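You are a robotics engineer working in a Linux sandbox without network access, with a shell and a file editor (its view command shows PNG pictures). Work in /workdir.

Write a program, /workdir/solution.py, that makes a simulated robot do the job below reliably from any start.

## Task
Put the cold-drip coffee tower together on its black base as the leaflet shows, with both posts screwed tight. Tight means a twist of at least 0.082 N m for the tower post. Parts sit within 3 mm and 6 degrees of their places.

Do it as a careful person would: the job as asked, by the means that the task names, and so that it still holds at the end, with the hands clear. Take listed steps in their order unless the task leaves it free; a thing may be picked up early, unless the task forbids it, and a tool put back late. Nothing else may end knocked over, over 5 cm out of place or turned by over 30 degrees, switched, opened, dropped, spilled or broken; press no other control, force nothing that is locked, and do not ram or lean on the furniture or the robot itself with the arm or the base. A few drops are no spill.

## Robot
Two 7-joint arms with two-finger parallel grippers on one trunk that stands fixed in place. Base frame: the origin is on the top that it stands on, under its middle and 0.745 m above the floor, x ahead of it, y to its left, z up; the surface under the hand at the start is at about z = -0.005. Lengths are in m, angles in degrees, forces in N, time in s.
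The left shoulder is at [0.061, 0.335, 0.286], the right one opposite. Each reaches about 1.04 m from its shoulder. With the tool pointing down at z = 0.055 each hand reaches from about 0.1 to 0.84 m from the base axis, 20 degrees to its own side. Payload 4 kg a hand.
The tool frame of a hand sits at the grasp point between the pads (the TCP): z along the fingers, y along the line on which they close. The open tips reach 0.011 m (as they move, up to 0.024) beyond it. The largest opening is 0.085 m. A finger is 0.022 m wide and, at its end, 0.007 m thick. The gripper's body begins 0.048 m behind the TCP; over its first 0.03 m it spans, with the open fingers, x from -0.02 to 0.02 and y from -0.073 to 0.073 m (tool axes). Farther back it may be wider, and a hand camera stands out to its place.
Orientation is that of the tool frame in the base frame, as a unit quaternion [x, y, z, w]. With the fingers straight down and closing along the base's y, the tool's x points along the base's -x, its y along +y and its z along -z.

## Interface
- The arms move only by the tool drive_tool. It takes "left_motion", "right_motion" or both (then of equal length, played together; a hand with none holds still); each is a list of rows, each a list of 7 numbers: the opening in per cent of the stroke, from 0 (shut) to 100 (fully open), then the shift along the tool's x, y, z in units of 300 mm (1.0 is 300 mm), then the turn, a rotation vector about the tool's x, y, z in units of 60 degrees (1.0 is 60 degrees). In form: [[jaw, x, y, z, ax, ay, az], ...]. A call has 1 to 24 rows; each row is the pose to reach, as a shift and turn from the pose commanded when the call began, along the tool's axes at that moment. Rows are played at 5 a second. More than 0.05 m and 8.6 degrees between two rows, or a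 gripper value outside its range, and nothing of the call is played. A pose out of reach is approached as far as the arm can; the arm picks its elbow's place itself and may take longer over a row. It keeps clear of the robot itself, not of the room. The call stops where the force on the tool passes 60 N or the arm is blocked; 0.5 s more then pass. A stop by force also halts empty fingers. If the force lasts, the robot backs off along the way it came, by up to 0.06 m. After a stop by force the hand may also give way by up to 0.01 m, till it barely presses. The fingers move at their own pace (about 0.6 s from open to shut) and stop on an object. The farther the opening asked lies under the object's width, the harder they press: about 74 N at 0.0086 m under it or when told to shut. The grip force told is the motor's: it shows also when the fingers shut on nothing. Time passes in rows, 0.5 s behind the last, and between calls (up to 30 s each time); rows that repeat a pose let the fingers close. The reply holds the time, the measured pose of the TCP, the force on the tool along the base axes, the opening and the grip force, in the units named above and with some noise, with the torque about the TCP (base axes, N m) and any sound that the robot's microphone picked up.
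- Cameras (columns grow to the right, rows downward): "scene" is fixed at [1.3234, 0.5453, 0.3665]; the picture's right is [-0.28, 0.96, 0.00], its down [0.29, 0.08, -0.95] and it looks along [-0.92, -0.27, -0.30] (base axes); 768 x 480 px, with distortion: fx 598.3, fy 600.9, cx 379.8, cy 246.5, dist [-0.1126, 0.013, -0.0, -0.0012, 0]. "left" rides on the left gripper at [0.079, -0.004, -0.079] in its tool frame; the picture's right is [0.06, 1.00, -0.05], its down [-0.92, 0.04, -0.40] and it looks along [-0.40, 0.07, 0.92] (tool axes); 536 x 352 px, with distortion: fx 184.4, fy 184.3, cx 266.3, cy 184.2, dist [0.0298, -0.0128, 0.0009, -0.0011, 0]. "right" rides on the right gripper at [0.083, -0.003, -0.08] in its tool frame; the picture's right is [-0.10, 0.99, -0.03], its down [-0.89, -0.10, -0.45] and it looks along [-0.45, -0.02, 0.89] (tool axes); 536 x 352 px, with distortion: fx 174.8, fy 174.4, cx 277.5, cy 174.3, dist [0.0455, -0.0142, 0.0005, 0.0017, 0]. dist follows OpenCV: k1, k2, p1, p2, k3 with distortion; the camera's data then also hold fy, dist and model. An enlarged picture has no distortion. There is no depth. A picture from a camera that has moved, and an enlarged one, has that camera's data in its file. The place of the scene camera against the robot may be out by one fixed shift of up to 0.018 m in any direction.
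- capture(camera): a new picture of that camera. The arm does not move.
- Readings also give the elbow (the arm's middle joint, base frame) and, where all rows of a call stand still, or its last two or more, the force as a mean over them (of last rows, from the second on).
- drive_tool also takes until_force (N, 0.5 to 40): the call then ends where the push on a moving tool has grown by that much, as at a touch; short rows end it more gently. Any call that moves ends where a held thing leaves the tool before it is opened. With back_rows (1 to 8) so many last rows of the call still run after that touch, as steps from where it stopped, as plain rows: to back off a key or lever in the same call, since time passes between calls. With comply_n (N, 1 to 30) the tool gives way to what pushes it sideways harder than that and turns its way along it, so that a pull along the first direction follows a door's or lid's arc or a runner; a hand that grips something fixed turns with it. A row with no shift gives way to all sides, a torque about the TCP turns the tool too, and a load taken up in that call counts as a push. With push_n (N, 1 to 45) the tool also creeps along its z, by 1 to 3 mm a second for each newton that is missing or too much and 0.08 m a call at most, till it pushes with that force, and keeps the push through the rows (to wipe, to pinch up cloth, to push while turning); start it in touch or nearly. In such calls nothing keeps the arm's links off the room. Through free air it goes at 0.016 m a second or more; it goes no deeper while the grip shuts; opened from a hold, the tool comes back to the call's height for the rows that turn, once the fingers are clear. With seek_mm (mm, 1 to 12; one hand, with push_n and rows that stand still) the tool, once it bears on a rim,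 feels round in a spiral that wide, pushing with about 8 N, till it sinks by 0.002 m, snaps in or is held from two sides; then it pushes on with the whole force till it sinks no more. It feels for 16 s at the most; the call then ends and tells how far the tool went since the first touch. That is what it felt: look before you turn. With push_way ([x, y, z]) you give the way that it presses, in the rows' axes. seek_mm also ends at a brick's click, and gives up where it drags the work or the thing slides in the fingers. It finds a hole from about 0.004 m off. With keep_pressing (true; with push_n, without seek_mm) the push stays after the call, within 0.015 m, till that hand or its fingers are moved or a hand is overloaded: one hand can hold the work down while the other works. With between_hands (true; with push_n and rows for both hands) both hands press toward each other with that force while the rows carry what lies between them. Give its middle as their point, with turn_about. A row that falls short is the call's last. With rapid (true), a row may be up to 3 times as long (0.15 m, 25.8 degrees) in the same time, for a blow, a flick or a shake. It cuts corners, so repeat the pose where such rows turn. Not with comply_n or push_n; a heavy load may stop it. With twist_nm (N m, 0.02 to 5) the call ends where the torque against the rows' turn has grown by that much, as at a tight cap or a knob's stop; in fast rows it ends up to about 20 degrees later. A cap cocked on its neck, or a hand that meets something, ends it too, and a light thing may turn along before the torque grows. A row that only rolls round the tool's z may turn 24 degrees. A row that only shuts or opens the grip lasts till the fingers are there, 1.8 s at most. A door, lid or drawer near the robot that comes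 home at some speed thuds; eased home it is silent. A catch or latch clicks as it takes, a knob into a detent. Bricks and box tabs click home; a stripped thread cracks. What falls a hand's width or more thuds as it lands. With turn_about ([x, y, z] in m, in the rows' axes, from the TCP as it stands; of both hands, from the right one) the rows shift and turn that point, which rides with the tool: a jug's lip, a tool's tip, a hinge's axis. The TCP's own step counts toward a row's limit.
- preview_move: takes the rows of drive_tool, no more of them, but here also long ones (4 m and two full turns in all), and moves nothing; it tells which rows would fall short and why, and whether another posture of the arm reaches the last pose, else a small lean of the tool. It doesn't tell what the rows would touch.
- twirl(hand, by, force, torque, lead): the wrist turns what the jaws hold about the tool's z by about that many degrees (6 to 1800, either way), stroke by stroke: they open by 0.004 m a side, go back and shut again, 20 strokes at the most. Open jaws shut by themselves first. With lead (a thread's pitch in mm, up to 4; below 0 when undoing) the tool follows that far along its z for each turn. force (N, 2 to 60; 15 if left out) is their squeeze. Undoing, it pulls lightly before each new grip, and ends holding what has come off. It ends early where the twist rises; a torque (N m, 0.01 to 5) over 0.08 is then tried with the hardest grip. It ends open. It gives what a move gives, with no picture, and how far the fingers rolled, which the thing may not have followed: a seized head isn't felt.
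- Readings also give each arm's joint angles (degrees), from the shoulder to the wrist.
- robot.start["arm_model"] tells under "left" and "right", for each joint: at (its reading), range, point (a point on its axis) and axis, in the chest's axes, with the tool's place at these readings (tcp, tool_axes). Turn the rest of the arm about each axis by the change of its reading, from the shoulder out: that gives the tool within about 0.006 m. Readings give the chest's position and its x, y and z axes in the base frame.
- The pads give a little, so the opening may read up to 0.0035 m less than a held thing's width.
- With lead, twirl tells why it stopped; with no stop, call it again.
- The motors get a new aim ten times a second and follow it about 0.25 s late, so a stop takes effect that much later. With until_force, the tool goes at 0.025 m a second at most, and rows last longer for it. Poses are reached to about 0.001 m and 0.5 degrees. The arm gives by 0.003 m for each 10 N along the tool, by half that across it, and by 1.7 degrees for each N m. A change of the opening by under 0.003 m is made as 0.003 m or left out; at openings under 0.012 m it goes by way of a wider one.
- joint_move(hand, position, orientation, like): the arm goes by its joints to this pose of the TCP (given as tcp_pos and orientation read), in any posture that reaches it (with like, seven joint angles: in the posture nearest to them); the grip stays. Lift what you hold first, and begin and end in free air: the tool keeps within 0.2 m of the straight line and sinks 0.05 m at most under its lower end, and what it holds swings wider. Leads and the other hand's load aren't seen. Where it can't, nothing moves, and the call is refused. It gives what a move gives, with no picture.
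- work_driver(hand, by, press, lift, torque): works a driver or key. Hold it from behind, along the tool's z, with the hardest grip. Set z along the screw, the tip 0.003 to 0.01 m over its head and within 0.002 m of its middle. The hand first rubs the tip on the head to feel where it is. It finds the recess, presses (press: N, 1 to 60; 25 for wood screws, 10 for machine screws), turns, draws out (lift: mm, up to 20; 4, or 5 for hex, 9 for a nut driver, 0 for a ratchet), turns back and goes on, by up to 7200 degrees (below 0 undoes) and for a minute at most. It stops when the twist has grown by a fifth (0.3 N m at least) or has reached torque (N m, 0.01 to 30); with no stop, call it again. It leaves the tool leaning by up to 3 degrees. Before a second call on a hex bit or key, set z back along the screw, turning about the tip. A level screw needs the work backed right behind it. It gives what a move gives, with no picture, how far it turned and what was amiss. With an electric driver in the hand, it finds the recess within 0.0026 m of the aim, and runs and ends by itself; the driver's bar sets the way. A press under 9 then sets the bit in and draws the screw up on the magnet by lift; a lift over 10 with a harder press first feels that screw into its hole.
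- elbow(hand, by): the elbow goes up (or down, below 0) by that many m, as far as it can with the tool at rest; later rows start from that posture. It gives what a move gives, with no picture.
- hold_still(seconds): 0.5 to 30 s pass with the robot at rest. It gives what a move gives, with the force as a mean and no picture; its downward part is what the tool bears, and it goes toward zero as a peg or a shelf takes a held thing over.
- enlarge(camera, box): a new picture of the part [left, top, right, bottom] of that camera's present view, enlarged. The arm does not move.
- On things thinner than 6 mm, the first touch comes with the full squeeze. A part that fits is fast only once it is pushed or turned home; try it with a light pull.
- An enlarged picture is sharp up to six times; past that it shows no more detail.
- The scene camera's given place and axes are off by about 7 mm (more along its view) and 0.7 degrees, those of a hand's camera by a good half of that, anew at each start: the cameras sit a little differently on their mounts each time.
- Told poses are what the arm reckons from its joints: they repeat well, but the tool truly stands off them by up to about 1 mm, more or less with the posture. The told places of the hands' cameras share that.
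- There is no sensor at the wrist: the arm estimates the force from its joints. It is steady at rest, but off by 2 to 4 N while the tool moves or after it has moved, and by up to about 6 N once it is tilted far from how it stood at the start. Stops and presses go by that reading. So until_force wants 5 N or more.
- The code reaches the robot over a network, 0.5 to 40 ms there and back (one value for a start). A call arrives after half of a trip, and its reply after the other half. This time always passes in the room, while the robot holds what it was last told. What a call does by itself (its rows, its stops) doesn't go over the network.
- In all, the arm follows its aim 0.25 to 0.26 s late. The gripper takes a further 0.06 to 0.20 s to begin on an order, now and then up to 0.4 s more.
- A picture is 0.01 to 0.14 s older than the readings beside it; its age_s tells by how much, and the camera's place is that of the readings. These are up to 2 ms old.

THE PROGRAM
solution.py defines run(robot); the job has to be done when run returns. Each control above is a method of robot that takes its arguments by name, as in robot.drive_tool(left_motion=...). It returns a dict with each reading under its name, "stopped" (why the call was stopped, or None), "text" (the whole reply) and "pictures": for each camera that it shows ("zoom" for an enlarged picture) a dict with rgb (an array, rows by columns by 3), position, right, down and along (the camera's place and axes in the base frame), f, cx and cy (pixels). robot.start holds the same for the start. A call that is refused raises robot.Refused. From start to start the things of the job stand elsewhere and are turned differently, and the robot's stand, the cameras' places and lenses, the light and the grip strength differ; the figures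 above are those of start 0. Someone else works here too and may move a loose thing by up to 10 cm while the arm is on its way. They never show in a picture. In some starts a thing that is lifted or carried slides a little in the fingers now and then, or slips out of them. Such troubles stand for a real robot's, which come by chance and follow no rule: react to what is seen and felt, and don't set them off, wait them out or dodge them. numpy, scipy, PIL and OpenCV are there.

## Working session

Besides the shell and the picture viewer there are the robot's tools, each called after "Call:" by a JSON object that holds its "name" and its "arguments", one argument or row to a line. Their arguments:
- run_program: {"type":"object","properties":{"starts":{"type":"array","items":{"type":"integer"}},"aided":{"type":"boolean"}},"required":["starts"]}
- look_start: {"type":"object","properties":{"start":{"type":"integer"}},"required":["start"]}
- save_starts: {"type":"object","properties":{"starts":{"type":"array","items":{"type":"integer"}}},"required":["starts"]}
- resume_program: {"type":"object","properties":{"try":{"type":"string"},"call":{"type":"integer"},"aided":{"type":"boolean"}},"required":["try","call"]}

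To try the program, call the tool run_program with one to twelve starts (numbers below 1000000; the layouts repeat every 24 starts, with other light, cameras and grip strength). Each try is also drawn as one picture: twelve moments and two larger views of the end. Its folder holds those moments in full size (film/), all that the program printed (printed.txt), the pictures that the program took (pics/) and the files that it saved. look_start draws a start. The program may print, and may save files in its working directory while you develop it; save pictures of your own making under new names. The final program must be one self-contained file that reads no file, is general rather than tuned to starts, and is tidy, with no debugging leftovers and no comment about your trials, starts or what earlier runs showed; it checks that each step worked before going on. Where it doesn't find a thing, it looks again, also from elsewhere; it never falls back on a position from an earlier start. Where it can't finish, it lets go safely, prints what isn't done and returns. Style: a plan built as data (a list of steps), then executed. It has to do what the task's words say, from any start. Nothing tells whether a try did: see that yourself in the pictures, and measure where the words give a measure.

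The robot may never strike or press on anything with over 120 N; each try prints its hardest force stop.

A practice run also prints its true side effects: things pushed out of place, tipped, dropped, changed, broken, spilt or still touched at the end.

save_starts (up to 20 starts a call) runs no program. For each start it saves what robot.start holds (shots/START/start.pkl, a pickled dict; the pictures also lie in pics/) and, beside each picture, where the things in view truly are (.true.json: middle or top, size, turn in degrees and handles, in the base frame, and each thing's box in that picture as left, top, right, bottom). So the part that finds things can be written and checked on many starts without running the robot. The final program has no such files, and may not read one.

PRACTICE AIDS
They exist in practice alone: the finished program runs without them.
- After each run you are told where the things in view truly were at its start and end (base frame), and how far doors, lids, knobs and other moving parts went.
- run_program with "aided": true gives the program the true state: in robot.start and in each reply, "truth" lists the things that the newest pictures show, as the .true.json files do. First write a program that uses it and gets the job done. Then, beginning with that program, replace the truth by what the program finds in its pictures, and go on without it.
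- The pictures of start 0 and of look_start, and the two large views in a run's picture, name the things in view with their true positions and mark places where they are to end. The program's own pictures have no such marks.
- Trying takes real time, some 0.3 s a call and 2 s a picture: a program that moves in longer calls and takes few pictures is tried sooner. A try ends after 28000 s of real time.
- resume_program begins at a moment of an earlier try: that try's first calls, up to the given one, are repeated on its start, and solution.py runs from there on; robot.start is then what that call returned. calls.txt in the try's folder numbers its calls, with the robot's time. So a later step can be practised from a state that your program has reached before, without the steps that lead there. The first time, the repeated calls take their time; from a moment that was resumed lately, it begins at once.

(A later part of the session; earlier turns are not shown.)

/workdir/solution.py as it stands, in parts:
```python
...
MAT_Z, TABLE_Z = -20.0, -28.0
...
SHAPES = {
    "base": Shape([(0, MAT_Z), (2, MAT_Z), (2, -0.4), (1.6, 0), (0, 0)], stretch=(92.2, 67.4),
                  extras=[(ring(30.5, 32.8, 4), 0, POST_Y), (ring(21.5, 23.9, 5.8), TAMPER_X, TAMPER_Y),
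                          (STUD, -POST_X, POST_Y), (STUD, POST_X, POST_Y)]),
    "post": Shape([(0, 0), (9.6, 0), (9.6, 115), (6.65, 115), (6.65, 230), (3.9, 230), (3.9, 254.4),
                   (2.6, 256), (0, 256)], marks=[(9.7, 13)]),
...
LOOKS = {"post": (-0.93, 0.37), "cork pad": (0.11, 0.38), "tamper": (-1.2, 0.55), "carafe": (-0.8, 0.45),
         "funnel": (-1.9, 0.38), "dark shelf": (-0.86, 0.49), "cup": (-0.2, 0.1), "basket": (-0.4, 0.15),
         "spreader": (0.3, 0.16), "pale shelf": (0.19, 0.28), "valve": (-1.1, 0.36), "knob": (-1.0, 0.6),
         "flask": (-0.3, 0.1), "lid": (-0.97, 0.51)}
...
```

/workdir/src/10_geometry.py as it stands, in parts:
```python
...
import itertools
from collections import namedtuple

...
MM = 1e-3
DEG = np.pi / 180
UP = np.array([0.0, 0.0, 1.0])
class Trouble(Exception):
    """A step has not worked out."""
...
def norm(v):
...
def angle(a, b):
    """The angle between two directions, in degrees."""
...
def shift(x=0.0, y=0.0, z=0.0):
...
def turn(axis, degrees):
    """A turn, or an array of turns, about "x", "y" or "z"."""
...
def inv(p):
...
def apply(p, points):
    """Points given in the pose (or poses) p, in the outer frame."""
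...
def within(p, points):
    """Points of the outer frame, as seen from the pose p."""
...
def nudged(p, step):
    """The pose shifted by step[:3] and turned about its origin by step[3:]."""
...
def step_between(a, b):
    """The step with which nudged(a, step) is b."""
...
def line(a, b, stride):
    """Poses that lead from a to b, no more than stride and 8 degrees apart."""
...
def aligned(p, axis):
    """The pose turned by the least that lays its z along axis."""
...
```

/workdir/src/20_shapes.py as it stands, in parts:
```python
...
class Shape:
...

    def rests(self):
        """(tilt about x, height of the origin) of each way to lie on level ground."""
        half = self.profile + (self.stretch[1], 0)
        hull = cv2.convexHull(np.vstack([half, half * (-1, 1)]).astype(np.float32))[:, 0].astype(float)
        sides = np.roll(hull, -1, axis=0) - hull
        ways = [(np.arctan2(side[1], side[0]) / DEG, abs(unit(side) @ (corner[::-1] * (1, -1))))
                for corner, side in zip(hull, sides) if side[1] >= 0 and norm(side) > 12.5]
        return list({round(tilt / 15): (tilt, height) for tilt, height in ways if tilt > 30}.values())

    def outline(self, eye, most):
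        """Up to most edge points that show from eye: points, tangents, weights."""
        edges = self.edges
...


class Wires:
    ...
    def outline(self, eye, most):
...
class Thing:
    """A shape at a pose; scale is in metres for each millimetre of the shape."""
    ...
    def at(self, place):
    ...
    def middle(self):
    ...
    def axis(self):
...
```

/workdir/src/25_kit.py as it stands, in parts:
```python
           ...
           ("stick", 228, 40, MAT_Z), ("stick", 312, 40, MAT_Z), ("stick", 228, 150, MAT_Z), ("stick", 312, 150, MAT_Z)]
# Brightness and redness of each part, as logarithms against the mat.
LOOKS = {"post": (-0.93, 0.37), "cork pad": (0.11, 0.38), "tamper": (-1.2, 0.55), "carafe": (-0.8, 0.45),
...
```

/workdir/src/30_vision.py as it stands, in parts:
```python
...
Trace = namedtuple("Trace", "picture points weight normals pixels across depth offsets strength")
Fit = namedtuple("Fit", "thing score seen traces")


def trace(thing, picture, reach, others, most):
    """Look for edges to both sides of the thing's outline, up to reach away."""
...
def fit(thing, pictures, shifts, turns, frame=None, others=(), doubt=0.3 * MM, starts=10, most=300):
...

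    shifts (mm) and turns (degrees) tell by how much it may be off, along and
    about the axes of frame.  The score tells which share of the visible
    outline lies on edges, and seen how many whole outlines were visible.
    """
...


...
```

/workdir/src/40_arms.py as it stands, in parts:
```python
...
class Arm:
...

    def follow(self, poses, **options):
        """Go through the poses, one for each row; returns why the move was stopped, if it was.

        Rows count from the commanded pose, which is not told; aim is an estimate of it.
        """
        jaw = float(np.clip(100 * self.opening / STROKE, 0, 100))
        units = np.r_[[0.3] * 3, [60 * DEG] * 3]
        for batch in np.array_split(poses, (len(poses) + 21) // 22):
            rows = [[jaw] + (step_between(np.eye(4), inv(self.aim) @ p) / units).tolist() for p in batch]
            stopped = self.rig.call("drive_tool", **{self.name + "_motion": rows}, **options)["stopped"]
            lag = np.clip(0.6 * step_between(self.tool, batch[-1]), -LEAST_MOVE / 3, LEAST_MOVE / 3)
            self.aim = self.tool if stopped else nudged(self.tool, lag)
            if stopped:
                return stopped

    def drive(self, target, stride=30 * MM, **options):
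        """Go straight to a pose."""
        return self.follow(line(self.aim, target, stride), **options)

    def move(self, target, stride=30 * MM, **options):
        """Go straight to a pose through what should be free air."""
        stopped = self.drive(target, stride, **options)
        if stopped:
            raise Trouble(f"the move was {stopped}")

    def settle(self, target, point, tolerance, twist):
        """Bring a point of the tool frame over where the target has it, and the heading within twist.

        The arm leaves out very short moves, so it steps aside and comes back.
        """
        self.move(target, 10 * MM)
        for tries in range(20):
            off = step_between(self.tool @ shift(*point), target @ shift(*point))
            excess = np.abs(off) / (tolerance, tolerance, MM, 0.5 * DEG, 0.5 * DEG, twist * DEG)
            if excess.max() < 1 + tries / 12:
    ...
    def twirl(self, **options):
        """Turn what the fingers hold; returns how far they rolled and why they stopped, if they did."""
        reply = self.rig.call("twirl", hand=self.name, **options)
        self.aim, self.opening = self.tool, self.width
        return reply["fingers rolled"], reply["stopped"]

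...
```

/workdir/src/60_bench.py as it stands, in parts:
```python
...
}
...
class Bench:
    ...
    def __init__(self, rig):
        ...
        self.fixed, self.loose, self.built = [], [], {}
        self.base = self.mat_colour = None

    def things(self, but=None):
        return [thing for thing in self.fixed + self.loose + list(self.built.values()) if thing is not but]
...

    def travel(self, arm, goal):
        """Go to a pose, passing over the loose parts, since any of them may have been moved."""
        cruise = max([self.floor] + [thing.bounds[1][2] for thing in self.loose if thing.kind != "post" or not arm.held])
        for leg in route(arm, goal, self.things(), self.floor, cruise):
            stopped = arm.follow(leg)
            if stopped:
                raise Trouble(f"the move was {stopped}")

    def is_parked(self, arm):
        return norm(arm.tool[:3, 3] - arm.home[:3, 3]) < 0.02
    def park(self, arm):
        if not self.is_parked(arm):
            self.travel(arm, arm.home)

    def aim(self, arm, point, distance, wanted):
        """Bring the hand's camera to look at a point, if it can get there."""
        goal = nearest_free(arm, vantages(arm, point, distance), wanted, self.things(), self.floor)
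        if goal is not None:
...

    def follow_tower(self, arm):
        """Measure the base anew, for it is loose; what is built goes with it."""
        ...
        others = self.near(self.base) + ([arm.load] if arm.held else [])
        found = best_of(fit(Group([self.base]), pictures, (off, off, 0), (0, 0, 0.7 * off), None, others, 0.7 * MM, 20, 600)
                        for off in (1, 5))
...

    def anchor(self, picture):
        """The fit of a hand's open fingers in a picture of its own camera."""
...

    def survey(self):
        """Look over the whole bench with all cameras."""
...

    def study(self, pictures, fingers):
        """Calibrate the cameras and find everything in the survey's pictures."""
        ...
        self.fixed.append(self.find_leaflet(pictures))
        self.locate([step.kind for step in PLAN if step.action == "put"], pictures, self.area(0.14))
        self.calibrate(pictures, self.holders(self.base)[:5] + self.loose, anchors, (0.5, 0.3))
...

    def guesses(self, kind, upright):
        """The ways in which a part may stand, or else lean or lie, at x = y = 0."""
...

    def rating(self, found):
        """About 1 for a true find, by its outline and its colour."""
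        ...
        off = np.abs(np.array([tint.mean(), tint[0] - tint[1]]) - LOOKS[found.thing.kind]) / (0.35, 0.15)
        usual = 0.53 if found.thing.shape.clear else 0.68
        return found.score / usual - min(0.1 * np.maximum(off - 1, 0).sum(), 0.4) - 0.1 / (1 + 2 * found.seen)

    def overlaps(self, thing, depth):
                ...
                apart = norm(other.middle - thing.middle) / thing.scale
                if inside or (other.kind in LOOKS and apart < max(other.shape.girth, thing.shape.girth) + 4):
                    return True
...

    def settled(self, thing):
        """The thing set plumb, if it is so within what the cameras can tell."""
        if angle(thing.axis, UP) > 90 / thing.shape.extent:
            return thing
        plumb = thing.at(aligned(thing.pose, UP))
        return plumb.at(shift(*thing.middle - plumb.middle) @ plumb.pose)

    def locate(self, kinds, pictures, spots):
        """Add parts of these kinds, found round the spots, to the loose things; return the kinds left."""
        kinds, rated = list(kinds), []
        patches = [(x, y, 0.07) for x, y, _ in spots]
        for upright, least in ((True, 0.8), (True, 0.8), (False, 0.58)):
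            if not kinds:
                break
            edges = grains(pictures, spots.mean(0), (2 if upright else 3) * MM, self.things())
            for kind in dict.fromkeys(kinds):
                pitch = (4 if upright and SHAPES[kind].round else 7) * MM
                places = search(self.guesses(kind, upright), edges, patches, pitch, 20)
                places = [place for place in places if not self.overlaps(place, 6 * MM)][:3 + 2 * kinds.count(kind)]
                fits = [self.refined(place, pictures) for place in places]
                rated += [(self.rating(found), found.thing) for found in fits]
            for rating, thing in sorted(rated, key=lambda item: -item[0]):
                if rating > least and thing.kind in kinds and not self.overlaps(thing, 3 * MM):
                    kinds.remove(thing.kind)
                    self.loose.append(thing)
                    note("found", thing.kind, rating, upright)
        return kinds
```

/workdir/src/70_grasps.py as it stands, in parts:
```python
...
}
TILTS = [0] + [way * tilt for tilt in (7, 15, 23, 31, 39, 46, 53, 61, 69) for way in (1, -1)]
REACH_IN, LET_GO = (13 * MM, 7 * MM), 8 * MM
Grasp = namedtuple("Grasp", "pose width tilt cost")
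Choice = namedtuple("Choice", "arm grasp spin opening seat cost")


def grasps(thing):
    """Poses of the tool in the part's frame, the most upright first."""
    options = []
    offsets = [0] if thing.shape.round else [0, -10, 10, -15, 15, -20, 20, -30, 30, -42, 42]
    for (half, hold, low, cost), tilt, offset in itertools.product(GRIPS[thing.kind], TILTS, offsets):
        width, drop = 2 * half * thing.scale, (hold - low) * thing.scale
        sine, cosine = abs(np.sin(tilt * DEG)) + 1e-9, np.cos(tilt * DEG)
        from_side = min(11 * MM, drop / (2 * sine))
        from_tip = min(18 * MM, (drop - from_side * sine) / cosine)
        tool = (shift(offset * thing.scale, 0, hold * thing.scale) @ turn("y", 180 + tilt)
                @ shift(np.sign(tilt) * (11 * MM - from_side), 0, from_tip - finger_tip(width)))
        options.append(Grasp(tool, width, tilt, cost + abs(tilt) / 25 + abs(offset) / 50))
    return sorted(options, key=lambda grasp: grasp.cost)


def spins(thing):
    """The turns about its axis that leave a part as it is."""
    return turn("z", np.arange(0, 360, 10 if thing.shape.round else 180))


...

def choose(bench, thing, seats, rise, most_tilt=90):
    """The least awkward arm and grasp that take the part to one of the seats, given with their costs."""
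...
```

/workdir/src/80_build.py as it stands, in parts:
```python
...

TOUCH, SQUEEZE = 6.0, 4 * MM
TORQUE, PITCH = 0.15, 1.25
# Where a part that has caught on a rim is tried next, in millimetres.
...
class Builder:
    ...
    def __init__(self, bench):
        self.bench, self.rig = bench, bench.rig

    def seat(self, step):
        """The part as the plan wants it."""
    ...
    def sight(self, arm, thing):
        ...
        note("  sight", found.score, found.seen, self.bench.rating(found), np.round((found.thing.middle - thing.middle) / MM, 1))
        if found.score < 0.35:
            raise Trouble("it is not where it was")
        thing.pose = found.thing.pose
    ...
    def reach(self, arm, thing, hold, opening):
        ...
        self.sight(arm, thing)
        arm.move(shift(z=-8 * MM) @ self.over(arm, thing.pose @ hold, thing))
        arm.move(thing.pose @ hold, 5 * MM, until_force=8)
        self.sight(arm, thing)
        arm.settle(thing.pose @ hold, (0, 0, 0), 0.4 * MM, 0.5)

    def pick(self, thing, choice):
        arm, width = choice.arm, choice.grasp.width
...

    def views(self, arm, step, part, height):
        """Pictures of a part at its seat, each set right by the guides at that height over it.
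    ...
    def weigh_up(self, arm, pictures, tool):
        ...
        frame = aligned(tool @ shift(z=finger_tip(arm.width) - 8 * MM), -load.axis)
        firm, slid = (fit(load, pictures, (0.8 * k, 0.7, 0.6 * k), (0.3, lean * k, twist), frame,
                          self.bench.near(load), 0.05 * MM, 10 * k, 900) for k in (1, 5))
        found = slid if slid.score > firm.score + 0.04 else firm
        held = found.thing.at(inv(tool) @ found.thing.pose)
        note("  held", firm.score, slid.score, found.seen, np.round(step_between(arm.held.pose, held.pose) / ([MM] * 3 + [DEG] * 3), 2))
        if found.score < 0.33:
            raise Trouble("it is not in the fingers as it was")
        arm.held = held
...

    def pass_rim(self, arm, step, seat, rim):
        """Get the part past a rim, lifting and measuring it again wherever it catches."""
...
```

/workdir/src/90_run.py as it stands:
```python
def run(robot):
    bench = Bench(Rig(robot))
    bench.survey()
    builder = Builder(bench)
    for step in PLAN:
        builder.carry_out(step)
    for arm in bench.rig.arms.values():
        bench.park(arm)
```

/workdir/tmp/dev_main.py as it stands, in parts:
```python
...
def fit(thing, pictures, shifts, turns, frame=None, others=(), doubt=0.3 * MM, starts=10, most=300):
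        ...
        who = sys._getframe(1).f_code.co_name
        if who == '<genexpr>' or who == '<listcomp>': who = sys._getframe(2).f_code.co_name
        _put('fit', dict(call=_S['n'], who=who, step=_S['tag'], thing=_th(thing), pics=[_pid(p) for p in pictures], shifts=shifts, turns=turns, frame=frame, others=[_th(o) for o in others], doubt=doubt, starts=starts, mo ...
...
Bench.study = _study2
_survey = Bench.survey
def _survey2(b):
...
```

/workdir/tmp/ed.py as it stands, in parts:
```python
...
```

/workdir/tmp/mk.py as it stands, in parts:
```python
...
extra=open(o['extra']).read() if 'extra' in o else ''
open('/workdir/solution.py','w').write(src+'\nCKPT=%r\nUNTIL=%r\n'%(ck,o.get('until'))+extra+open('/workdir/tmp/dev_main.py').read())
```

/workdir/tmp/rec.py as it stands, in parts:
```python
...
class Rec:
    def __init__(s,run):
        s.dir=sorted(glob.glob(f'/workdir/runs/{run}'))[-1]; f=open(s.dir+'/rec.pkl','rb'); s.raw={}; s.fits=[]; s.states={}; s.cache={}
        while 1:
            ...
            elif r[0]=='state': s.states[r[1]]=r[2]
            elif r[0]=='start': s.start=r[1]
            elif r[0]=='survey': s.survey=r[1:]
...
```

```bash
cd /workdir && grep -ho "stopped[^|]*" runs/017*/replies.txt | sed 's/[0-9.]\+/N/g' | sort | uniq -c; grep -ho "heard[^|]*" runs/017*/replies.txt | sort | uniq -c; cat tmp/restudy.py tmp/plan.py tmp/cmds.py; cp -r src /workdir/tmp/src_017
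```

```text
      1 stopped in row N (left hand): the force on the tool changed by as much as was asked; the commanded pose now lies on the row's line, as far along as the tool got
      6 stopped in row N (right hand): the force on the tool changed by as much as was asked; the commanded pose now lies on the row's line, as far along as the tool got
      2 stopped in row N (right hand): the held thing left the tool; the commanded pose is now the measured one
      6 stopped: the twist at the wrist rose to the torque asked for
      2 heard: thud 
from rec import *
import lib
class RR:
    class Refused(Exception): pass
    def __init__(s,st): s.start=st
def restudy(run):
    R=Rec(run); cams={}; pics=[R.pic(r,cams) for r in R.survey[0]]; F=[R.pic(r,cams) for r in R.survey[1]]
    B=Bench(Rig(RR(R.start))); B.base=Thing(*R.survey[2]); t0=time.time(); L=[]; lib.note=lambda *a:L.append(a)
    B.study(pics,F)
    print(run,'%.0fs'%(time.time()-t0),'scale %.4f'%(B.base.scale/MM),len(B.loose),['%s %.2f'%a[1:3] if a[0]=='found' else a for a in L if a[0]!='found' or a[2]<0.83 or not a[3]])
    for k,c in cams.items(): print('  ',k,six(c.fix),['%.2f'%fit(B.base,[p],(0,0,0),(0,0,0),others=B.near(B.base)).score for p in pics if p.camera is c])
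    return B,pics
if __name__=='__main__':
    for r in sys.argv[1:]: restudy(r)
from lib import *
def bench(s):
    d=pickle.load(open(f'/workdir/tmp/bench{s}.pkl','rb')); B=Bench(Rig(FakeRobot(s)))
    B.fixed=[Thing(*t) for t in d['fixed']]; B.loose=[Thing(*t) for t in d['loose']]; B.base=B.fixed[0]; B.floor=d['floor']
    for a in B.rig.arms.values(): a.tool=a.home; a.elbow=a.posture(a.tool)[1]
    return B
if __name__=='__main__':
  for s in map(int,sys.argv[1:]):
    B=bench(s); out=[]; t0=time.time()
    for st in PLAN:
        t=[t for t in B.loose if t.kind==st.kind][0]; sc=t.scale
        if t.axis[2]<-0.9: t.pose=t.pose@shift(z=t.shape.top*sc)@turn('x',180)
        seat=B.base.pose@shift(st.x*sc,st.y*sc,st.z*sc)
        seats=[(shift(z=h*MM)@seat,h/8) for h in ((0,4,8,16,32) if st.kind=='dark shelf' else (0,))]
        c=choose(B,t,seats,st.rims[0]*sc+0.03,0 if st.kind=='post' else 90)
        out.append(st.kind[:4]+(':NONE' if c is None else ':%s%d%s(%.1f)'%(c.arm.name[0],c.grasp.tilt,'/%d+%d'%(c.grasp.pose[0,3]/MM,round((c.seat[2,3]-seat[2,3])/MM)) if 'shelf' in st.kind else '',c.cost)))
        B.loose.remove(t); B.built[st.name]=t.at(seat)
    print(s,'%.0fs'%(time.time()-t0),*out)
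from lib import *
import re,ast
def parse(run):
    L=open(glob.glob(f'/workdir/runs/{run}/replies.txt')[0]).read().split('\n'); out=[]
    for a,b in zip(L[::2],L[1::2]):
        m=re.match(r'\[(\d+)\] (\w+) (.*)',a); k=eval(m[3].replace('np.float64','')); r={}
        for it in b.strip().split(' | '):
            n,_,v=it.partition(': ')
            try: r[n]=ast.literal_eval(v)
            except Exception: r[n]=v
        out.append((int(m[1]),m[2],k,r))
    return out
if __name__=='__main__':
    C={}
    for n,name,k,r in parse(sys.argv[1]):
        h=k.get('hand') or ('left' if 'left_motion' in k else 'right'); M=pose(Rotation.from_quat(r[h+'_orientation']).as_matrix(),r[h+'_tcp_pos']); row=''
        if name=='joint_move': C[h]=pose(Rotation.from_quat(k['orientation']).as_matrix(),k['position'])
        elif name=='drive_tool' and h in C and 'stopped' not in r:
            row=np.array(k[h+'_motion'][1][1:]); C[h]=C[h]@nudged(np.eye(4),row*([MM]*3+[DEG]*3))
        else: C[h]=M
        if int(sys.argv[2])<=n<=int(sys.argv[3]): print(n,h[0],name[:5],r['t'],np.round(row,1) if len(row) else '','err',step_between(C[h],M)/([MM]*3+[DEG]*3),r[h+'_joint angles'],'S'*('stopped' in r))
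```

```bash
cd /workdir/tmp && python - <<'E'
from ed import sub
sub('20_shapes',('    def rests(self):','    def outline(self, eye, most):\n        """Up to'),'''    def rests(self):
        """The tilts about x at which the shape may lie on level ground."""
        half = self.profile + (self.stretch[1], 0)
        hull = cv2.convexHull(np.vstack([half, half * (-1, 1)]).astype(np.float32))[:, 0].astype(float)
        tilts = [np.arctan2(side[1], side[0]) / DEG for side in np.roll(hull, -1, axis=0) - hull
                 if side[1] >= 0 and norm(side) > 12.5]
        return list({round(tilt / 15): tilt for tilt in tilts if tilt > 30}.values())

''')
sub('30_vision',('Fit = namedtuple','def trace('),'''

class Fit(namedtuple("Fit", "thing score seen traces")):
    """score is the share of the visible outline that lies on edges, seen the number of whole outlines visible."""

    @property
    def quality(self):
        """About 1 where the thing truly is."""
        return self.score / (0.53 if self.thing.shape.clear else 0.68)


''','''about the axes of frame.  The score tells which share of the visible
    outline lies on edges, and seen how many whole outlines were visible.''','about the axes of frame.')
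sub('40_arms',('    def follow(self','    def settle('),'''    def follow(self, poses, **options):
        """Go through the poses, one for each row; returns whether a touch has ended the move.

        Rows count from the commanded pose, which is not told; aim is an estimate of it.
        """
        jaw = float(np.clip(100 * self.opening / STROKE, 0, 100))
        units = np.r_[[0.3] * 3, [60 * DEG] * 3]
        for batch in np.array_split(poses, (len(poses) + 21) // 22):
            rows = [[jaw] + (step_between(np.eye(4), inv(self.aim) @ p) / units).tolist() for p in batch]
            stopped = self.rig.call("drive_tool", **{self.name + "_motion": rows}, **options)["stopped"]
            lag = np.clip(0.6 * step_between(self.tool, batch[-1]), -LEAST_MOVE / 3, LEAST_MOVE / 3)
            self.aim = self.tool if stopped else nudged(self.tool, lag)
            if self.held and self.width < self.opening + 2 * MM:
                self.held = None
                raise Trouble("it has slipped out of the fingers")
            if stopped and "until_force" not in options:
                raise Trouble(f"the move was {stopped}")
            if stopped:
                return True
        return False

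    def drive(self, target, stride=30 * MM, **options):
        """Go straight to a pose."""
        return self.follow(line(self.aim, target, stride), **options)

    def ease(self, target):
        """Go slowly to a pose through what should be free air."""
        if self.drive(target, 5 * MM, until_force=9):
            raise Trouble("something is in the way")

    def lift(self, height):
        self.drive(shift(z=height) @ self.tool, 10 * MM)

''','        self.move(target, 10 * MM)\n','        self.ease(target)\n',
'''returns how far they rolled and why they stopped, if they did."""''','''returns how far they rolled and whether the torque was reached."""''',
'''return reply["fingers rolled"], reply["stopped"]''','''note("  twirl", reply.get("fingers rolled"), reply["stopped"], reply.get("heard"))
        return reply.get("fingers rolled", 0), "torque asked" in (reply["stopped"] or "")''')

sub('60_bench',
'self.base = self.mat_colour = None\n','self.base = self.mat_colour = None\n        self.chance = np.random.default_rng(0)\n',
('    def travel(self','    def is_parked'),'''    def travel(self, arm, goal):
        """Go to a pose, passing over the loose parts, since any of them may have been moved."""
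        for leg in route(arm, goal, self.things(), self.floor, self.floor + 0.1 if arm.held else CEILING):
            arm.follow(leg)

''',
'''            self.travel(arm, arm.home)
''','''            self.travel(arm, arm.home)
''',
'wanted, self.things(), self.floor)','wanted, self.things(), CEILING)',
('    def follow_tower(','        found = best_of(fit(Group([self.base]), pictures, (off'),'''    def follow_tower(self, pictures, hiding=()):
        """Measure the base anew, for it is loose; what is built goes with it."""
        others = self.near(self.base) + list(hiding)
''',
('        found = best_of(fit(Group([self.base]), pictures, (off','    def anchor('),'''        for spread in (0, 8, 25, 60):
            steps = self.chance.normal(size=(2 * spread + 1, 6)) * spread * (MM, MM, 0, 0, 0, DEG / 2)
            found = best_of(fit(self.base.at(nudged(self.base.pose, step)), pictures, (off, off, 0), (0, 0, 0.7 * off),
                                None, others, 0.7 * MM, 20, 600) for step in steps for off in (1, 5))
            note("  tower", found.score, found.seen, np.round(step_between(self.base.pose, found.thing.pose) / ([MM] * 3 + [DEG] * 3), 2))
            if found.quality > 0.68:
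                moved = found.thing.pose @ inv(self.base.pose)
                for thing in [self.base, *self.built.values()]:
                    thing.pose = moved @ thing.pose
                return
        raise Trouble("the base is not where it was")

''',
('    def survey(self):','    def study('),'''    def overview(self):
        room = grid(np.arange(0.1, 0.85, 0.04), np.arange(-0.42, 0.47, 0.04), (0, 0.12, 0.25))
        return self.rig.cameras["scene"].mosaic(room)

    def tour(self, arm, stray):
        """Pictures of the whole bench from one hand, from places that stray from the usual ones."""
        pictures = []
        for view in SURVEY[arm.name]:
            u, v, side, ahead, roll = view + stray * self.chance.normal(size=5) * (0.04, 0.04, 10, 10, 20)
            wanted = self.base.pose @ turn("x", side) @ turn("y", ahead) @ turn("z", roll) @ turn("x", 180)
            if self.aim(arm, apply(self.base.pose, np.array([[u, v, 0]]))[0], 0.44, wanted):
                pictures.append(arm.camera.mosaic(self.area(0.02)))
        return pictures

    def survey(self):
        """Look over the whole bench with all cameras."""
        rig, fingers = self.rig, []
        first = [arm.camera.first_picture() for arm in rig.arms.values()]
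        for arm in rig.arms.values():
            arm.drive(shift(z=max(0, CEILING + 0.08 - arm.tool[2, 3])) @ arm.tool)
        for arm in rig.arms.values():
            arm.swing(arm.home)
        pictures = [self.overview()]
        self.find_base(first + pictures)
        for arm in rig.arms.values():
            pictures += self.tour(arm, 0)
            fingers.append(arm.camera.close_up(apply(arm.tool, SHAPES["pads"].points * MM)))
            self.park(arm)
        self.study(pictures, fingers)

    def review(self, spot, hints=()):
        """Look over the bench again, most closely round a spot, and find what has moved."""
        pictures = [self.overview()]
        for arm in self.rig.arms.values():
            arm.opening = STROKE
            pictures += self.tour(arm, 1)
            self.park(arm)
        self.take_stock(pictures, spot, hints)

    def take_stock(self, pictures, spot, hints):
        self.follow_tower(pictures)
        known = [self.refined(thing, pictures, thing) for thing in self.loose]
        self.loose = []
        self.accept(known, 0.8)
        self.locate(pictures, spot, known + [self.refined(hint, pictures) for hint in hints])

''',
'''self.locate([step.kind for step in PLAN if step.action == "put"], pictures, self.area(0.14))''','self.locate(pictures, self.base.middle, [])',
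('    def guesses(self','    def rating('),'''    def guesses(self, kind, tilts, levels):
        """The part at x = y = 0, tilted to all sides and with its lowest point on each level."""
        shape, things = SHAPES[kind], []
        for tilt, z in itertools.product(tilts, levels):
            count = int(np.clip(0.65 * shape.extent * (np.sin(tilt * DEG) if shape.round else 1), 1, 60))
            for yaw in np.arange(0, 360 if tilt else 180, 360 / count):
                thing = Thing(kind, self.level(z) @ turn("z", yaw) @ turn("x", tilt), self.base.scale)
                things.append(thing.at(shift(*-thing.middle[:2], thing.pose[2, 3] - thing.skin()[:, 2].min()) @ thing.pose))
        return things

''',
'''        usual = 0.53 if found.thing.shape.clear else 0.68
        return found.score / usual -''','        return found.quality -',
'(other.kind in LOOKS and apart','(other in self.loose and apart',
('    def settled(self',None),'''    def settled(self, thing):
        """The thing set plumb, if it is so within what the cameras can tell."""
        if thing.kind in TWO_SIDED and thing.axis[2] < 0:
            thing = thing.at(thing.pose @ shift(z=thing.shape.top * thing.scale) @ turn("x", 180))
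        if angle(thing.axis, UP) > 90 / thing.shape.extent:
            return thing
        plumb = thing.at(aligned(thing.pose, UP))
        return plumb.at(shift(*thing.middle - plumb.middle) @ plumb.pose)

    def missing(self):
        """How many parts of each kind are neither built in nor known to lie about."""
        return (Counter(step.kind for step in PLAN if step.action == "put")
                - Counter(thing.kind for thing in [*self.loose, *self.built.values()]))

    def accept(self, fits, least):
        """Take the best fits of missing parts for true, down to that rating."""
        for found in sorted(fits, key=self.rating, reverse=True):
            if self.rating(found) > least and found.thing.kind in self.missing() and not self.overlaps(found.thing, 3 * MM):
                self.loose.append(self.settled(found.thing))
                note("found", found.thing.kind, self.rating(found), np.round(found.thing.middle / MM), angle(found.thing.axis, UP))

    def locate(self, pictures, spot, fits):
        """Look for the missing parts: standing, then lying, and then at any tilt round the spot."""
        spots = self.area(0.14)
        shelves = [step.z + SHAPES[step.kind].top for step in PLAN if step.name in self.built and "shelf" in step.kind]
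        for way, least in (("standing", 0.8), ("standing", 0.8), ("lying", 0.72), ("any", 0.58)):
            if way == "any":
                spots = spots[np.argsort(norm(spots - spot))[:6]]
            edges = self.missing() and grains(pictures, spots.mean(0), (2 if way == "standing" else 3) * MM, self.things())
            for kind, count in self.missing().items():
                shape = SHAPES[kind]
                tilts, levels, pitch = {
                    "standing": ([0], [MAT_Z, TABLE_Z], 4) if shape.round else ([0], [MAT_Z + 12], 7),
                    "lying": ([0, 15, *shape.rests()], [MAT_Z - 3, 1], 7),
                    "any": (range(0, 181, 15), [MAT_Z - 3, 1, *shelves], 7)}[way]
                places = search(self.guesses(kind, tilts, levels), edges, [(x, y, 0.07) for x, y, _ in spots], pitch * MM, 20)
                places = [place for place in places if not self.overlaps(place, 6 * MM)][:3 + 2 * count]
                fits = fits + [self.refined(place, pictures) for place in places]
            self.accept(fits, least)


''')
sub('10_geometry','import namedtuple','import Counter, namedtuple')
sub('25_kit','# Brightness and','TWO_SIDED = ("cork pad", "dark shelf", "pale shelf")\n# Brightness and')
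sub('70_grasps',('def grasps(thing)','def spins('),'''def grasps(thing):
    """Poses of the tool in the part's frame, the deepest and most upright first."""
    options = []
    offsets = [0] if thing.shape.round else [0, -10, 10, -15, 15, -20, 20, -30, 30, -42, 42]
    for (half, hold, low, cost), tilt, offset in itertools.product(GRIPS[thing.kind], TILTS, offsets):
        width, drop = 2 * half * thing.scale, (hold - low) * thing.scale
        sine, cosine = abs(np.sin(tilt * DEG)) + 1e-9, np.cos(tilt * DEG)
        inset = min(11 * MM, drop / (2 * sine))
        bites = [(inset, min(18 * MM, (drop - inset * sine) / cosine), 0)]
        if angle(thing.axis, UP) > 30:
            bites.append((min(14 * MM, (drop - 3.5 * MM * cosine) / sine), 3.5 * MM, 3))
        for from_side, from_tip, shallow in bites:
            tool = (shift(offset * thing.scale, 0, hold * thing.scale) @ turn("y", 180 + tilt)
                    @ shift(np.sign(tilt) * (11 * MM - from_side), 0, from_tip - finger_tip(width)))
            options.append(Grasp(tool, width, tilt, cost + shallow + abs(tilt) / 25 + abs(offset) / 50))
    return sorted(options, key=lambda grasp: grasp.cost)


''',('def choose(',None),'''def easiest_seat(bench, arm, thing, grasp, seats, rise, most):
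    """Of seats given with their costs, the least awkward one, turned to suit the grasp, and its cost."""
    best, turns = None, spins(thing)
    for seat, cost in seats:
        if cost < most:
            costs = cost + strain(arm, seat @ turns @ grasp.pose, (grasp.width, grasp.width + LET_GO), rise,
                                  bench.things(thing), bench.floor)
            if costs.min() < most:
                best, most = seat @ turns[costs.argmin()], costs.min()
    return best, most


def choose(bench, thing, seats, rise, whim, most_tilt=90):
    """The least awkward arm and grasp that take the part to one of the seats; whim varies the choice."""
    obstacles, turns = bench.things(thing), spins(thing)
    best = Choice(thing, None, None, None, None, None, np.inf)
    for grasp, arm in itertools.product(grasps(thing), bench.rig.arms.values()):
        cost = grasp.cost + 0.3 * bench.is_parked(arm) + whim * bench.chance.random()
        body = carried(thing.pose @ grasp.pose, body_spheres(grasp.width, arm.camera.mount))
        if cost > best.cost or abs(grasp.tilt) > most_tilt or clearance(body, [thing], -1) < 0:
            continue
        picks = np.array([strain(arm, thing.pose @ turns @ grasp.pose, (grasp.width, grasp.width + gap), 0.06,
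                                 obstacles, bench.floor) + 1.5 * k for k, gap in enumerate(REACH_IN)])
        cost += picks.min()
        if cost < best.cost:
            gap, spin = np.unravel_index(picks.argmin(), picks.shape)
            seat, more = easiest_seat(bench, arm, thing, grasp, seats, rise, best.cost - cost)
            if seat is not None:
                best = Choice(thing, arm, grasp, turns[spin], grasp.width + REACH_IN[gap], seat, cost + more)
    return best


''','"arm grasp spin opening seat cost"','"thing arm grasp spin opening seat cost"','53, 61, 69)','53, 61, 69, 78)')

sub('80_build','TOUCH, SQUEEZE = 6.0, 4 * MM','TOUCH, SQUEEZE = 6.0, 7 * MM',
'TORQUE, PITCH = 0.15, 1.25','TORQUE, PITCH, HOLD_DOWN = 0.15, 1.25, 15.0\nATTEMPTS = 7',
'self.bench, self.rig = bench, bench.rig\n','self.bench, self.rig = bench, bench.rig\n        self.attempt = 0\n',
'found.score < 0.35:\n            raise Trouble("it is not where','found.quality < 0.62:\n            raise Trouble("it is not where',
'''        arm.move(shift(z=-8 * MM) @ self.over(arm, thing.pose @ hold, thing))
        arm.move(thing.pose @ hold, 5 * MM, until_force=8)
''','''        arm.drive(shift(z=-8 * MM) @ self.over(arm, thing.pose @ hold, thing))
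        arm.ease(thing.pose @ hold)
''',
('    def pick(self','    def views('),'''    def pick(self, choice):
        thing, arm, width = choice.thing, choice.arm, choice.grasp.width
        thing.pose = thing.pose @ choice.spin
        self.reach(arm, thing, choice.grasp.pose, choice.opening)
        arm.grip(width - SQUEEZE)
        note("  grip", arm.width / MM, width / MM)
        if abs(arm.width - width + MM) > 2.5 * MM:
            arm.grip(choice.opening)
            raise Trouble("the fingers have not closed on it")
        self.bench.loose.remove(thing)
        arm.held = thing.at(inv(arm.tool) @ thing.pose)
        arm.lift(55 * MM)

''',
('        firm, slid = (fit','        held = found'),'''        slides = shift(z=-np.arange(0, min(load.shape.top / 3, 35), 6) * MM)
        firm, *slid = (fit(load.at(slide @ load.pose), pictures, (0.8 * k, 0.7, 0.6 * k), (0.3, lean * k, twist), frame,
                           self.bench.near(load), 0.05 * MM, 10 * k, 900)
                       for k, slide in [(1, slides[0])] + [(5, slide) for slide in slides])
        found = best_of(slid) if best_of(slid).score > firm.score + 0.04 else firm
''','firm.score, slid.score,','firm.score, best_of(slid).score,',
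'found.score < 0.33:\n            raise Trouble("it is not in','found.quality < 0.55:\n            raise Trouble("it is not in',
('    def pass_rim(',None),'''    def pass_rim(self, arm, step, seat, rim, goal):
        """Get the part past a rim and down to a height, lifting and measuring it again wherever it catches."""
        for x, y in np.multiply(TRIES, MM):
            target = self.tool_for(arm, seat, rim + 2.5 * MM) @ shift(x, y)
            arm.settle(target, arm.held.pose[:3, 3], 0.15 * MM, 1 if arm.held.shape.round else 0.12)
            if rim - goal < 12 * MM:
                short = self.lower(arm, seat, goal - 2 * MM) - 2 * MM
            elif (short := self.lower(arm, seat, rim - 7 * MM)) < 3.5 * MM:
                self.lower(arm, seat, goal + 3 * MM, 3.3 * MM, 10)
                short = self.lower(arm, seat, goal - 2 * MM) - 2 * MM
            if short < 2.2 * MM:
                return seat
            arm.lift(seat[2, 3] + rim + 5 * MM - arm.load.pose[2, 3])
            seat = self.measure(arm, step, rim)
        raise Trouble("it catches on its way down")

    def watch_base(self, arm):
        cameras = (arm.camera, self.rig.cameras["scene"])
        self.bench.follow_tower([camera.close_up(self.bench.base.skin(), 25 * MM) for camera in cameras],
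                                [arm.load] if arm.held else [])

    def place(self, step, choice):
        bench, arm, seat = self.bench, choice.arm, self.seat(step).pose
        rims, short = np.multiply(step.rims, arm.held.scale), choice.seat[2, 3] - seat[2, 3]
        near = rims[0] + 18 * MM
        top = max(thing.bounds[1][2] for thing in [bench.base, *bench.built.values()]) - seat[2, 3]
        clear = near + 20 * MM if step.kind == "post" else max(near, top + 12 * MM)
        aside = shift(y=0 if arm.held.extent < 0.07 else arm.held.shape.girth * arm.held.scale + 10 * MM)
        bench.travel(arm, shift(z=clear - short) @ choice.seat @ choice.grasp.pose @ aside)
        self.watch_base(arm)
        if clear > near + 10 * MM:
            self.weigh_up(arm, [arm.camera.close_up(arm.load.skin())], arm.tool)
            target = self.tool_for(arm, self.seat(step).pose, near)
            gap = clearance(arm.spheres(shift(z=short - near) @ target), bench.things(), bench.floor)
            note("  gap", gap / MM)
            if gap < -0.5 * MM:
                raise Trouble("the hand would touch the tower")
            arm.ease(shift(z=clear - near) @ target @ aside)
            arm.ease(target @ aside)
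        seat = self.measure(arm, step, rims[0])
        for rim, goal in zip(rims, [*rims[1:] + 6 * MM, short]):
            seat = self.pass_rim(arm, step, seat, rim, goal)
        arm.held = None
        bench.built[step.name] = self.seat(step)
        try:
            arm.grip(choice.grasp.width + LET_GO)
            self.inspect(arm, step)
        except Trouble:
            bench.loose.append(bench.built.pop(step.name))
            raise

    def sits(self, thing, step):
        """Whether the thing is the step's part, on its seat."""
        seat = self.seat(step)
        off = thing.middle - seat.middle
        ends = 0 if thing.shape.round else abs(thing.pose[:3, 0] @ seat.pose[:3, 1]) * thing.extent
        return thing.kind == step.kind and max(norm(off[:2]), off[2], ends) < 2.8 * MM and angle(thing.axis, UP) < 5

    def inspect(self, arm, step):
        """Draw the hand back and see how the part sits."""
        part = self.bench.built[step.name]
        arm.drive(self.over(arm, arm.tool, part), 10 * MM)
        self.watch_base(arm)
        pictures, _ = self.views(arm, step, part, 0)
        lean, twist = min(1, 50 / part.shape.extent), 0 if part.shape.round else 0.5
        snug, askew = (fit(part, pictures, (k, k, k), (k * lean, k * lean, twist), part.pose, self.bench.near(part),
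                           0.1 * MM, 10 * k, 900) for k in (1, 4))
        found = askew if askew.score > snug.score + 0.08 else snug
        note("  sits", snug.score, askew.score, found.seen, np.round(step_between(self.seat(step).pose, found.thing.pose) / ([MM] * 3 + [DEG] * 3), 2))
        if found.quality < 0.55 or not self.sits(found.thing, step):
            raise Trouble("it does not sit as it should")
        if step.kind != "post":
            part.pose = shift(*(found.thing.middle - part.middle)[:2]) @ part.pose

    def free_places(self, thing):
        """Places near the base, with their costs, where a part can stand for a while."""
        bench = self.bench
        holders = {holder.kind: holder for holder in bench.fixed}
        if thing.kind == "valve":
            return [(holders["sleeve"].pose @ shift(z=3.5 * MM), 0)]
        mat = holders["mat"]
        spots = apply(mat.pose, grid(np.arange(-360, 361, 40), np.arange(-120, 121, 40), mat.shape.top) * mat.scale)
        room = np.c_[spots + 10 * MM * UP, np.full(len(spots), thing.shape.radius * thing.scale + 15 * MM)]
        gaps = clearance(room[:, None], [other for other in bench.things(thing) if other is not mat], -1)
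        costs = 5 * norm(spots - bench.base.middle) - gaps / (10 * MM) + 3
        return [(pose(mat.pose[:3, :3], spots[k]), costs[k]) for k in np.argsort(costs)[:8] if gaps[k] > -10 * MM]

    def set_down(self, arm):
        """Stand what the hand holds on a free place."""
        bench, grasp = self.bench, Grasp(inv(arm.held.pose), arm.width, 0, 0)
        place, _ = easiest_seat(bench, arm, arm.held, grasp, self.free_places(arm.held), 0.06, np.inf)
        if place is None:
            raise Trouble("there is no place to put it down")
        bench.travel(arm, shift(z=50 * MM) @ place @ grasp.pose)
        if self.lower(arm, place, 3 * MM, 3.3 * MM) < 2 * MM:
            self.lower(arm, place, -15 * MM)
        bench.loose.append(arm.held.at(place))
        arm.held = None
        arm.grip(grasp.width + LET_GO)
        arm.drive(self.over(arm, arm.tool, bench.loose[-1]), 10 * MM)

    def best_choice(self, kind, seats_for, rise):
        choices = [choose(self.bench, thing, seats_for(thing), rise, max(0, self.attempt - 1))
                   for thing in self.bench.loose if thing.kind == kind]
        if not choices:
            raise Trouble("it is not to be seen")
        return min(choices, key=lambda choice: choice.cost)

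    def put(self, step):
        """Bring a part to its seat, by way of a free place if no one grasp serves."""
        bench, seat = self.bench, self.seat(step)
        for thing in bench.loose:
            if self.sits(thing, step):
                note(step.name, "is there")
                bench.loose.remove(thing)
                bench.built[step.name] = seat
                return
        seats = [(shift(z=short * MM) @ seat.pose, short / 8) for short in step.short]
        for _ in range(2):
            choice = self.best_choice(step.kind, lambda thing: seats, step.rims[0] * seat.scale + 0.03)
            if choice.arm:
                note(step.name, choice.arm.name, choice.grasp.tilt, choice.grasp.pose[0, 3] / MM, choice.cost)
                self.pick(choice)
                self.place(step, choice)
                return
            choice = self.best_choice(step.kind, self.free_places, 0.06)
            if not choice.arm:
                break
            note(step.name, "by a free place", choice.arm.name, choice.grasp.tilt, choice.cost)
            self.pick(choice)
            self.set_down(choice.arm)
        raise Trouble("there is no way to take it")

    def hold_down(self, arm):
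        """Press the base down with shut fingers, clear of the other hand as it turns."""
        bench, other = self.bench, self.rig.other(arm)
        wrist = other.tool[:3, 3] - HAND * other.tool[:3, 2]
        swept = np.vstack([chain(other.tool[:3, 3] + 0.04 * UP, wrist, 0.09, 6), chain(wrist, other.elbow, 0.12, 5),
                           np.r_[other.tool[:3, 3] + 0.13 * UP, 0.14]])
        axes = np.array([turn("z", heading) @ turn("y", 180 + tilt)
                         for heading in range(0, 360, 20) for tilt in (-50, -35, -20, 20, 35, 50)])
        tips = carried(axes, finger_spheres(0))
        lowest = tips[np.arange(len(axes)), tips[..., 2].argmin(1)]
        spots = apply(bench.base.pose, grid((-80, -15, 15, 50, 80), (-55, 5, 55), 0) * bench.base.scale)
        levers = norm((spots - other.tool[:3, 3])[:, :2])
        tools = pose(axes[:, :3, :3], spots[:, None] - lowest[:, :3] + (lowest[:, 3:] + 4 * MM) * UP).reshape(-1, 4, 4)
        costs = strain(arm, tools, [0], 0.1, bench.things() + [Lump(swept)], bench.floor)
        costs += np.repeat(0.25 / levers, len(axes))
        note("  hold down", arm.name, costs.min(), np.round(within(bench.base.pose, tools[costs.argmin(), :3, 3]) / MM), angle(tools[costs.argmin(), :3, 2], -UP))
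        if costs.min() == np.inf:
            raise Trouble("the other hand cannot hold the base")
        arm.grip(0)
        bench.travel(arm, shift(z=40 * MM) @ tools[costs.argmin()])
        arm.ease(tools[costs.argmin()])
        arm.follow([arm.aim] * 8, push_n=HOLD_DOWN, push_way=(-arm.tool[2, :3]).tolist(), keep_pressing=True)

    def tighten(self, step):
        """Screw a post down until it takes the torque again without turning on."""
        bench = self.bench
        post = bench.built[step.name]
        choice = choose(bench, post, [(post.pose, 0)], 0.06, 3 * self.attempt, 0)
        if not choice.arm:
            raise Trouble("no hand can reach it from above")
        arm, helper = choice.arm, self.rig.other(choice.arm)
        note("tighten", arm.name)
        self.reach(arm, post, choice.spin @ choice.grasp.pose, choice.opening)
        self.hold_down(helper)
        for _ in range(7):
            rolled, reached = arm.twirl(by=900, force=20, torque=TORQUE, lead=PITCH)
            if reached and rolled < 75:
                break
        else:
            raise Trouble("it does not come tight")
        post.pose = self.seat(step).pose
        helper.lift(30 * MM)
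        bench.park(helper)
        arm.grip(choice.opening)
        self.inspect(arm, step)

    def stand_back(self):
        """Put down what the hands hold and draw them clear of the bench."""
        for arm in sorted(self.rig.arms.values(), key=lambda arm: -arm.tool[2, 3]):
            if arm.held:
                self.set_down(arm)
            self.bench.park(arm)

    def carry_out(self, step):
        """Do a step, looking over the bench anew after each trouble."""
        for self.attempt in range(ATTEMPTS):
            try:
                if self.attempt:
                    spot = min(self.rig.arms.values(), key=self.bench.is_parked).tool[:3, 3]
                    self.stand_back()
                    self.bench.review(spot, [self.seat(step)])
                getattr(self, step.action)(step)
                return
            except Trouble as trouble:
                print(f"{step.action} {step.name}: {trouble}")
                note("TROUBLE", step.name, trouble)
        raise Trouble(f"{ATTEMPTS} attempts have failed")


''')
open('/workdir/src/90_run.py','w').write('''def run(robot):
    bench = Bench(Rig(robot))
    builder, steps = Builder(bench), list(PLAN)
    try:
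        bench.survey()
        if bench.missing():
            bench.review(bench.base.middle)
        while steps:
            builder.carry_out(steps[0])
            steps.pop(0)
        print("The tower is built.")
    except Trouble as trouble:
        print(f"Stopped, as {trouble}. Not done:", ", ".join(f"{step.action} {step.name}" for step in steps))
    try:
        builder.stand_back()
    except Trouble as trouble:
        print(f"The hands are not clear: {trouble}")
''')
sub('/workdir/tmp/dev_main.py','_survey = Bench.survey','''_stock = Bench.take_stock
def _stock2(self, pictures, spot, hints):
    _put('stock', dict(_state(self), pics=[_pid(p) for p in pictures], spot=spot, hints=[_th(h) for h in hints]))
    _S['on'] = False
    try: _stock(self, pictures, spot, hints)
    finally: _S['on'] = True
Bench.take_stock = _stock2
_survey = Bench.survey''',"if who == '<genexpr>' or who == '<listcomp>': who = sys._getframe(2).f_code.co_name","k = 1\n        while who in ('<genexpr>', '<listcomp>', 'best_of'): k += 1; who = sys._getframe(k).f_code.co_name")
sub('/workdir/tmp/rec.py',"s.cache={}","s.cache={}; s.stocks=[]","            elif r[0]=='start'","            elif r[0]=='stock': s.stocks.append(r[1])\n            elif r[0]=='start'")
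E
cat > plan.py <<'E'
from lib import *
import lib
def bench(s):
    d=pickle.load(open(f'/workdir/tmp/bench{s}.pkl','rb')); B=Bench(Rig(FakeRobot(s)))
    B.fixed=[Thing(*t) for t in d['fixed']]; B.loose=[B.settled(Thing(*t)) for t in d['loose']]; B.base=B.fixed[0]; B.floor=d['floor']
    for a in B.rig.arms.values(): put(a,a.home)
    return B
def put(a,T): a.tool=a.aim=T; a.elbow=a.posture(T)[1]
def follow(a,poses,**k):
    put(a,poses[-1]); a.width=a.opening if not a.held else a.width
Arm.follow=follow
if __name__=='__main__':
  for s in map(int,sys.argv[1:]):
    B=bench(s); U=Builder(B); out=[]; t0=time.time(); lib.note=lambda *a:out.append(' '.join('%.1f'%x if isinstance(x,float) else str(x) for x in a[1:]))
    for st in PLAN:
      try:
        seat=U.seat(st)
        if st.action=='tighten':
            p=B.built[st.name]; c=choose(B,p,[(p.pose,0)],0.06,0,0); h=B.rig.other(c.arm); put(h,h.home); put(c.arm,p.pose@c.spin@c.grasp.pose); U.hold_down(h); h.lift(0.03); B.park(h); put(c.arm,c.arm.home); continue
        c=U.best_choice(st.kind,lambda t:[(shift(z=h*MM)@seat.pose,h/8) for h in st.short],st.rims[0]*seat.scale+0.03)
        out.append(st.kind[:4]+(':NONE' if c.arm is None else ':%s%d%s(%.1f)'%(c.arm.name[0],c.grasp.tilt,'/%d+%d'%(c.grasp.pose[0,3]/MM,round((c.seat[2,3]-seat.pose[2,3])/MM)) if 'shelf' in st.kind else '',c.cost)))
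        B.loose.remove(c.thing); B.built[st.name]=seat
      except Trouble as e: out.append('!!'+str(e)); B.built[st.name]=seat
    print(s,'%.0fs'%(time.time()-t0),*out)
E
ls bench*.pkl; (python plan.py 0 2 3 > p1.txt 2>&1 &) ; python plan.py 10 18 20; sleep 5; cat p1.txt
```

```text
bench0.pkl
bench10.pkl
bench15.pkl
bench17.pkl
bench18.pkl
bench19.pkl
bench2.pkl
bench20.pkl
bench22.pkl
bench3.pkl
10 14s post:r0(0.5) right 2.7 [82. 53. 29.] 35.0 post:r0(0.6) left 3.0 [-78.  11.  29.] 35.0 cork:l0(5.2) tamp:r-15(1.3) cara:r0(2.4) funn:r0(2.6) dark:r15/-38+4(5.8) cup:r-15(3.2) bask:r0(1.5) spre:r7(1.9) pale:r0/0+0(1.0) valv:r0(1.3) knob:r0(1.4) knob:r0(1.6) flas:r15(1.2) lid:r7(0.9)
18 15s post:r0(0.5) left 2.8 [70. 56. 29.] 35.0 post:r0(0.6) left 3.1 [-76.  11.  29.] 35.0 cork:r0(5.2) tamp:l-7(1.3) cara:r0(2.4) funn:r0(2.7) dark:r7/-25+8(4.3) cup:r0(0.9) bask:r0(1.3) spre:r15(2.7) pale:l23/5+0(1.8) valv:r0(1.5) knob:r7(1.9) knob:r0(2.2) flas:r0(0.7) lid:r0(0.9)
20 16s post:r0(0.5) left 3.0 [78. 66. 27.] 50.0 post:r0(0.5) left 2.9 [-82.  11.  29.] 35.0 cork:r0(5.0) tamp:r0(1.0) cara:r0(2.7) funn:l-7(3.2) dark:r7/-27+16(5.6) cup:r0(0.9) bask:l53(4.7) spre:l7(1.6) pale:r0/9+0(1.2) valv:r0(1.1) knob:r0(1.3) knob:r-7(2.4) flas:r0(0.7) lid:r0(1.0)
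0 9s post:l15(1.2) right 3.0 [ 74. -59.  29.] 35.0 post:l23(1.7) right 3.2 [-73. -58.  29.] 35.0 cork:l0(4.9) tamp:l-15(1.4) cara:l0(2.6) funn:l0(3.0) dark:l15/-39+8(6.2) cup:r7(1.8) bask:l-7(1.9) spre:r15(2.6) pale:l7/1+0(1.3) valv:r23(3.2) knob:l0(1.3) knob:l0(1.6) flas:r23(1.6) lid:r31(1.8)
2 15s post:r0(0.5) left 2.9 [77. 65. 27.] 50.0 post:r0(0.5) left 3.0 [-79.  11.  29.] 35.0 cork:l53(6.1) tamp:l0(1.0) cara:l0(3.0) funn:r-7(2.8) dark:r7/-26+16(5.7) cup:r0(0.8) bask:l0(1.3) spre:r0(1.9) pale:r0/0+0(1.0) valv:r0(1.1) knob:r0(1.5) knob:r0(1.5) flas:r0(0.9) lid:r7(0.9)
3 15s post:r0(0.5) left 3.0 [75. 64. 27.] 50.0 post:r0(0.5) left 2.9 [-80.  10.  29.] 35.0 cork:r0(5.0) tamp:r0(1.3) cara:r0(2.4) funn:r0(2.6) dark:r7/-26+16(5.4) cup:r0(0.8) bask:r0(1.4) spre:r7(2.0) pale:r0/0+0(1.0) valv:r0(1.1) knob:r7(1.9) knob:r-15(2.2) flas:r0(0.7) lid:r-15(1.9)
```

```bash
cd /workdir/tmp && python - <<'E'
from ed import sub
sub('60_bench','''        pictures = []
        for view in SURVEY''','''        for view in SURVEY''','''                pictures.append(arm.camera.mosaic(self.area(0.02)))
        return pictures
''','''                yield arm.camera.mosaic(self.area(0.02))
''','''            pictures += self.tour(arm, 0)
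            fingers.append(arm.camera.close_up(apply(arm.tool, SHAPES["pads"].points * MM)))
''','''            for picture in self.tour(arm, 0):
                if pictures[-1].camera is not arm.camera:
                    fingers.append(arm.camera.close_up(apply(arm.tool, SHAPES["pads"].points * MM)))
                pictures.append(picture)
''')
sub('/workdir/tmp/restudy.py',"or a[2]<0.83 or not a[3]]","or a[2]<0.83 or a[4]>10]")
E
python restudy.py 017_start20 && cd .. && python tmp/mk.py
```

```text
017_start20 56s scale 0.9830 16 [('line up', np.float64(0.6198926129339518), array([-0.04,  4.29,  3.1 , -0.25, -0.4 , -0.03])), 'funnel 0.92', 'lid 0.81', 'basket 0.89']
   scene [-0.71 -7.81  3.21 -0.62  0.15 -0.35] ['0.62']
   left [-0.23  1.81  6.17 -0.28 -0.06  0.36] ['0.66', '0.69', '0.71', '0.63']
   right [ 6.79 -0.17 -3.88 -0.28 -0.19  0.74] ['0.68', '0.74', '0.74', '0.69']
```

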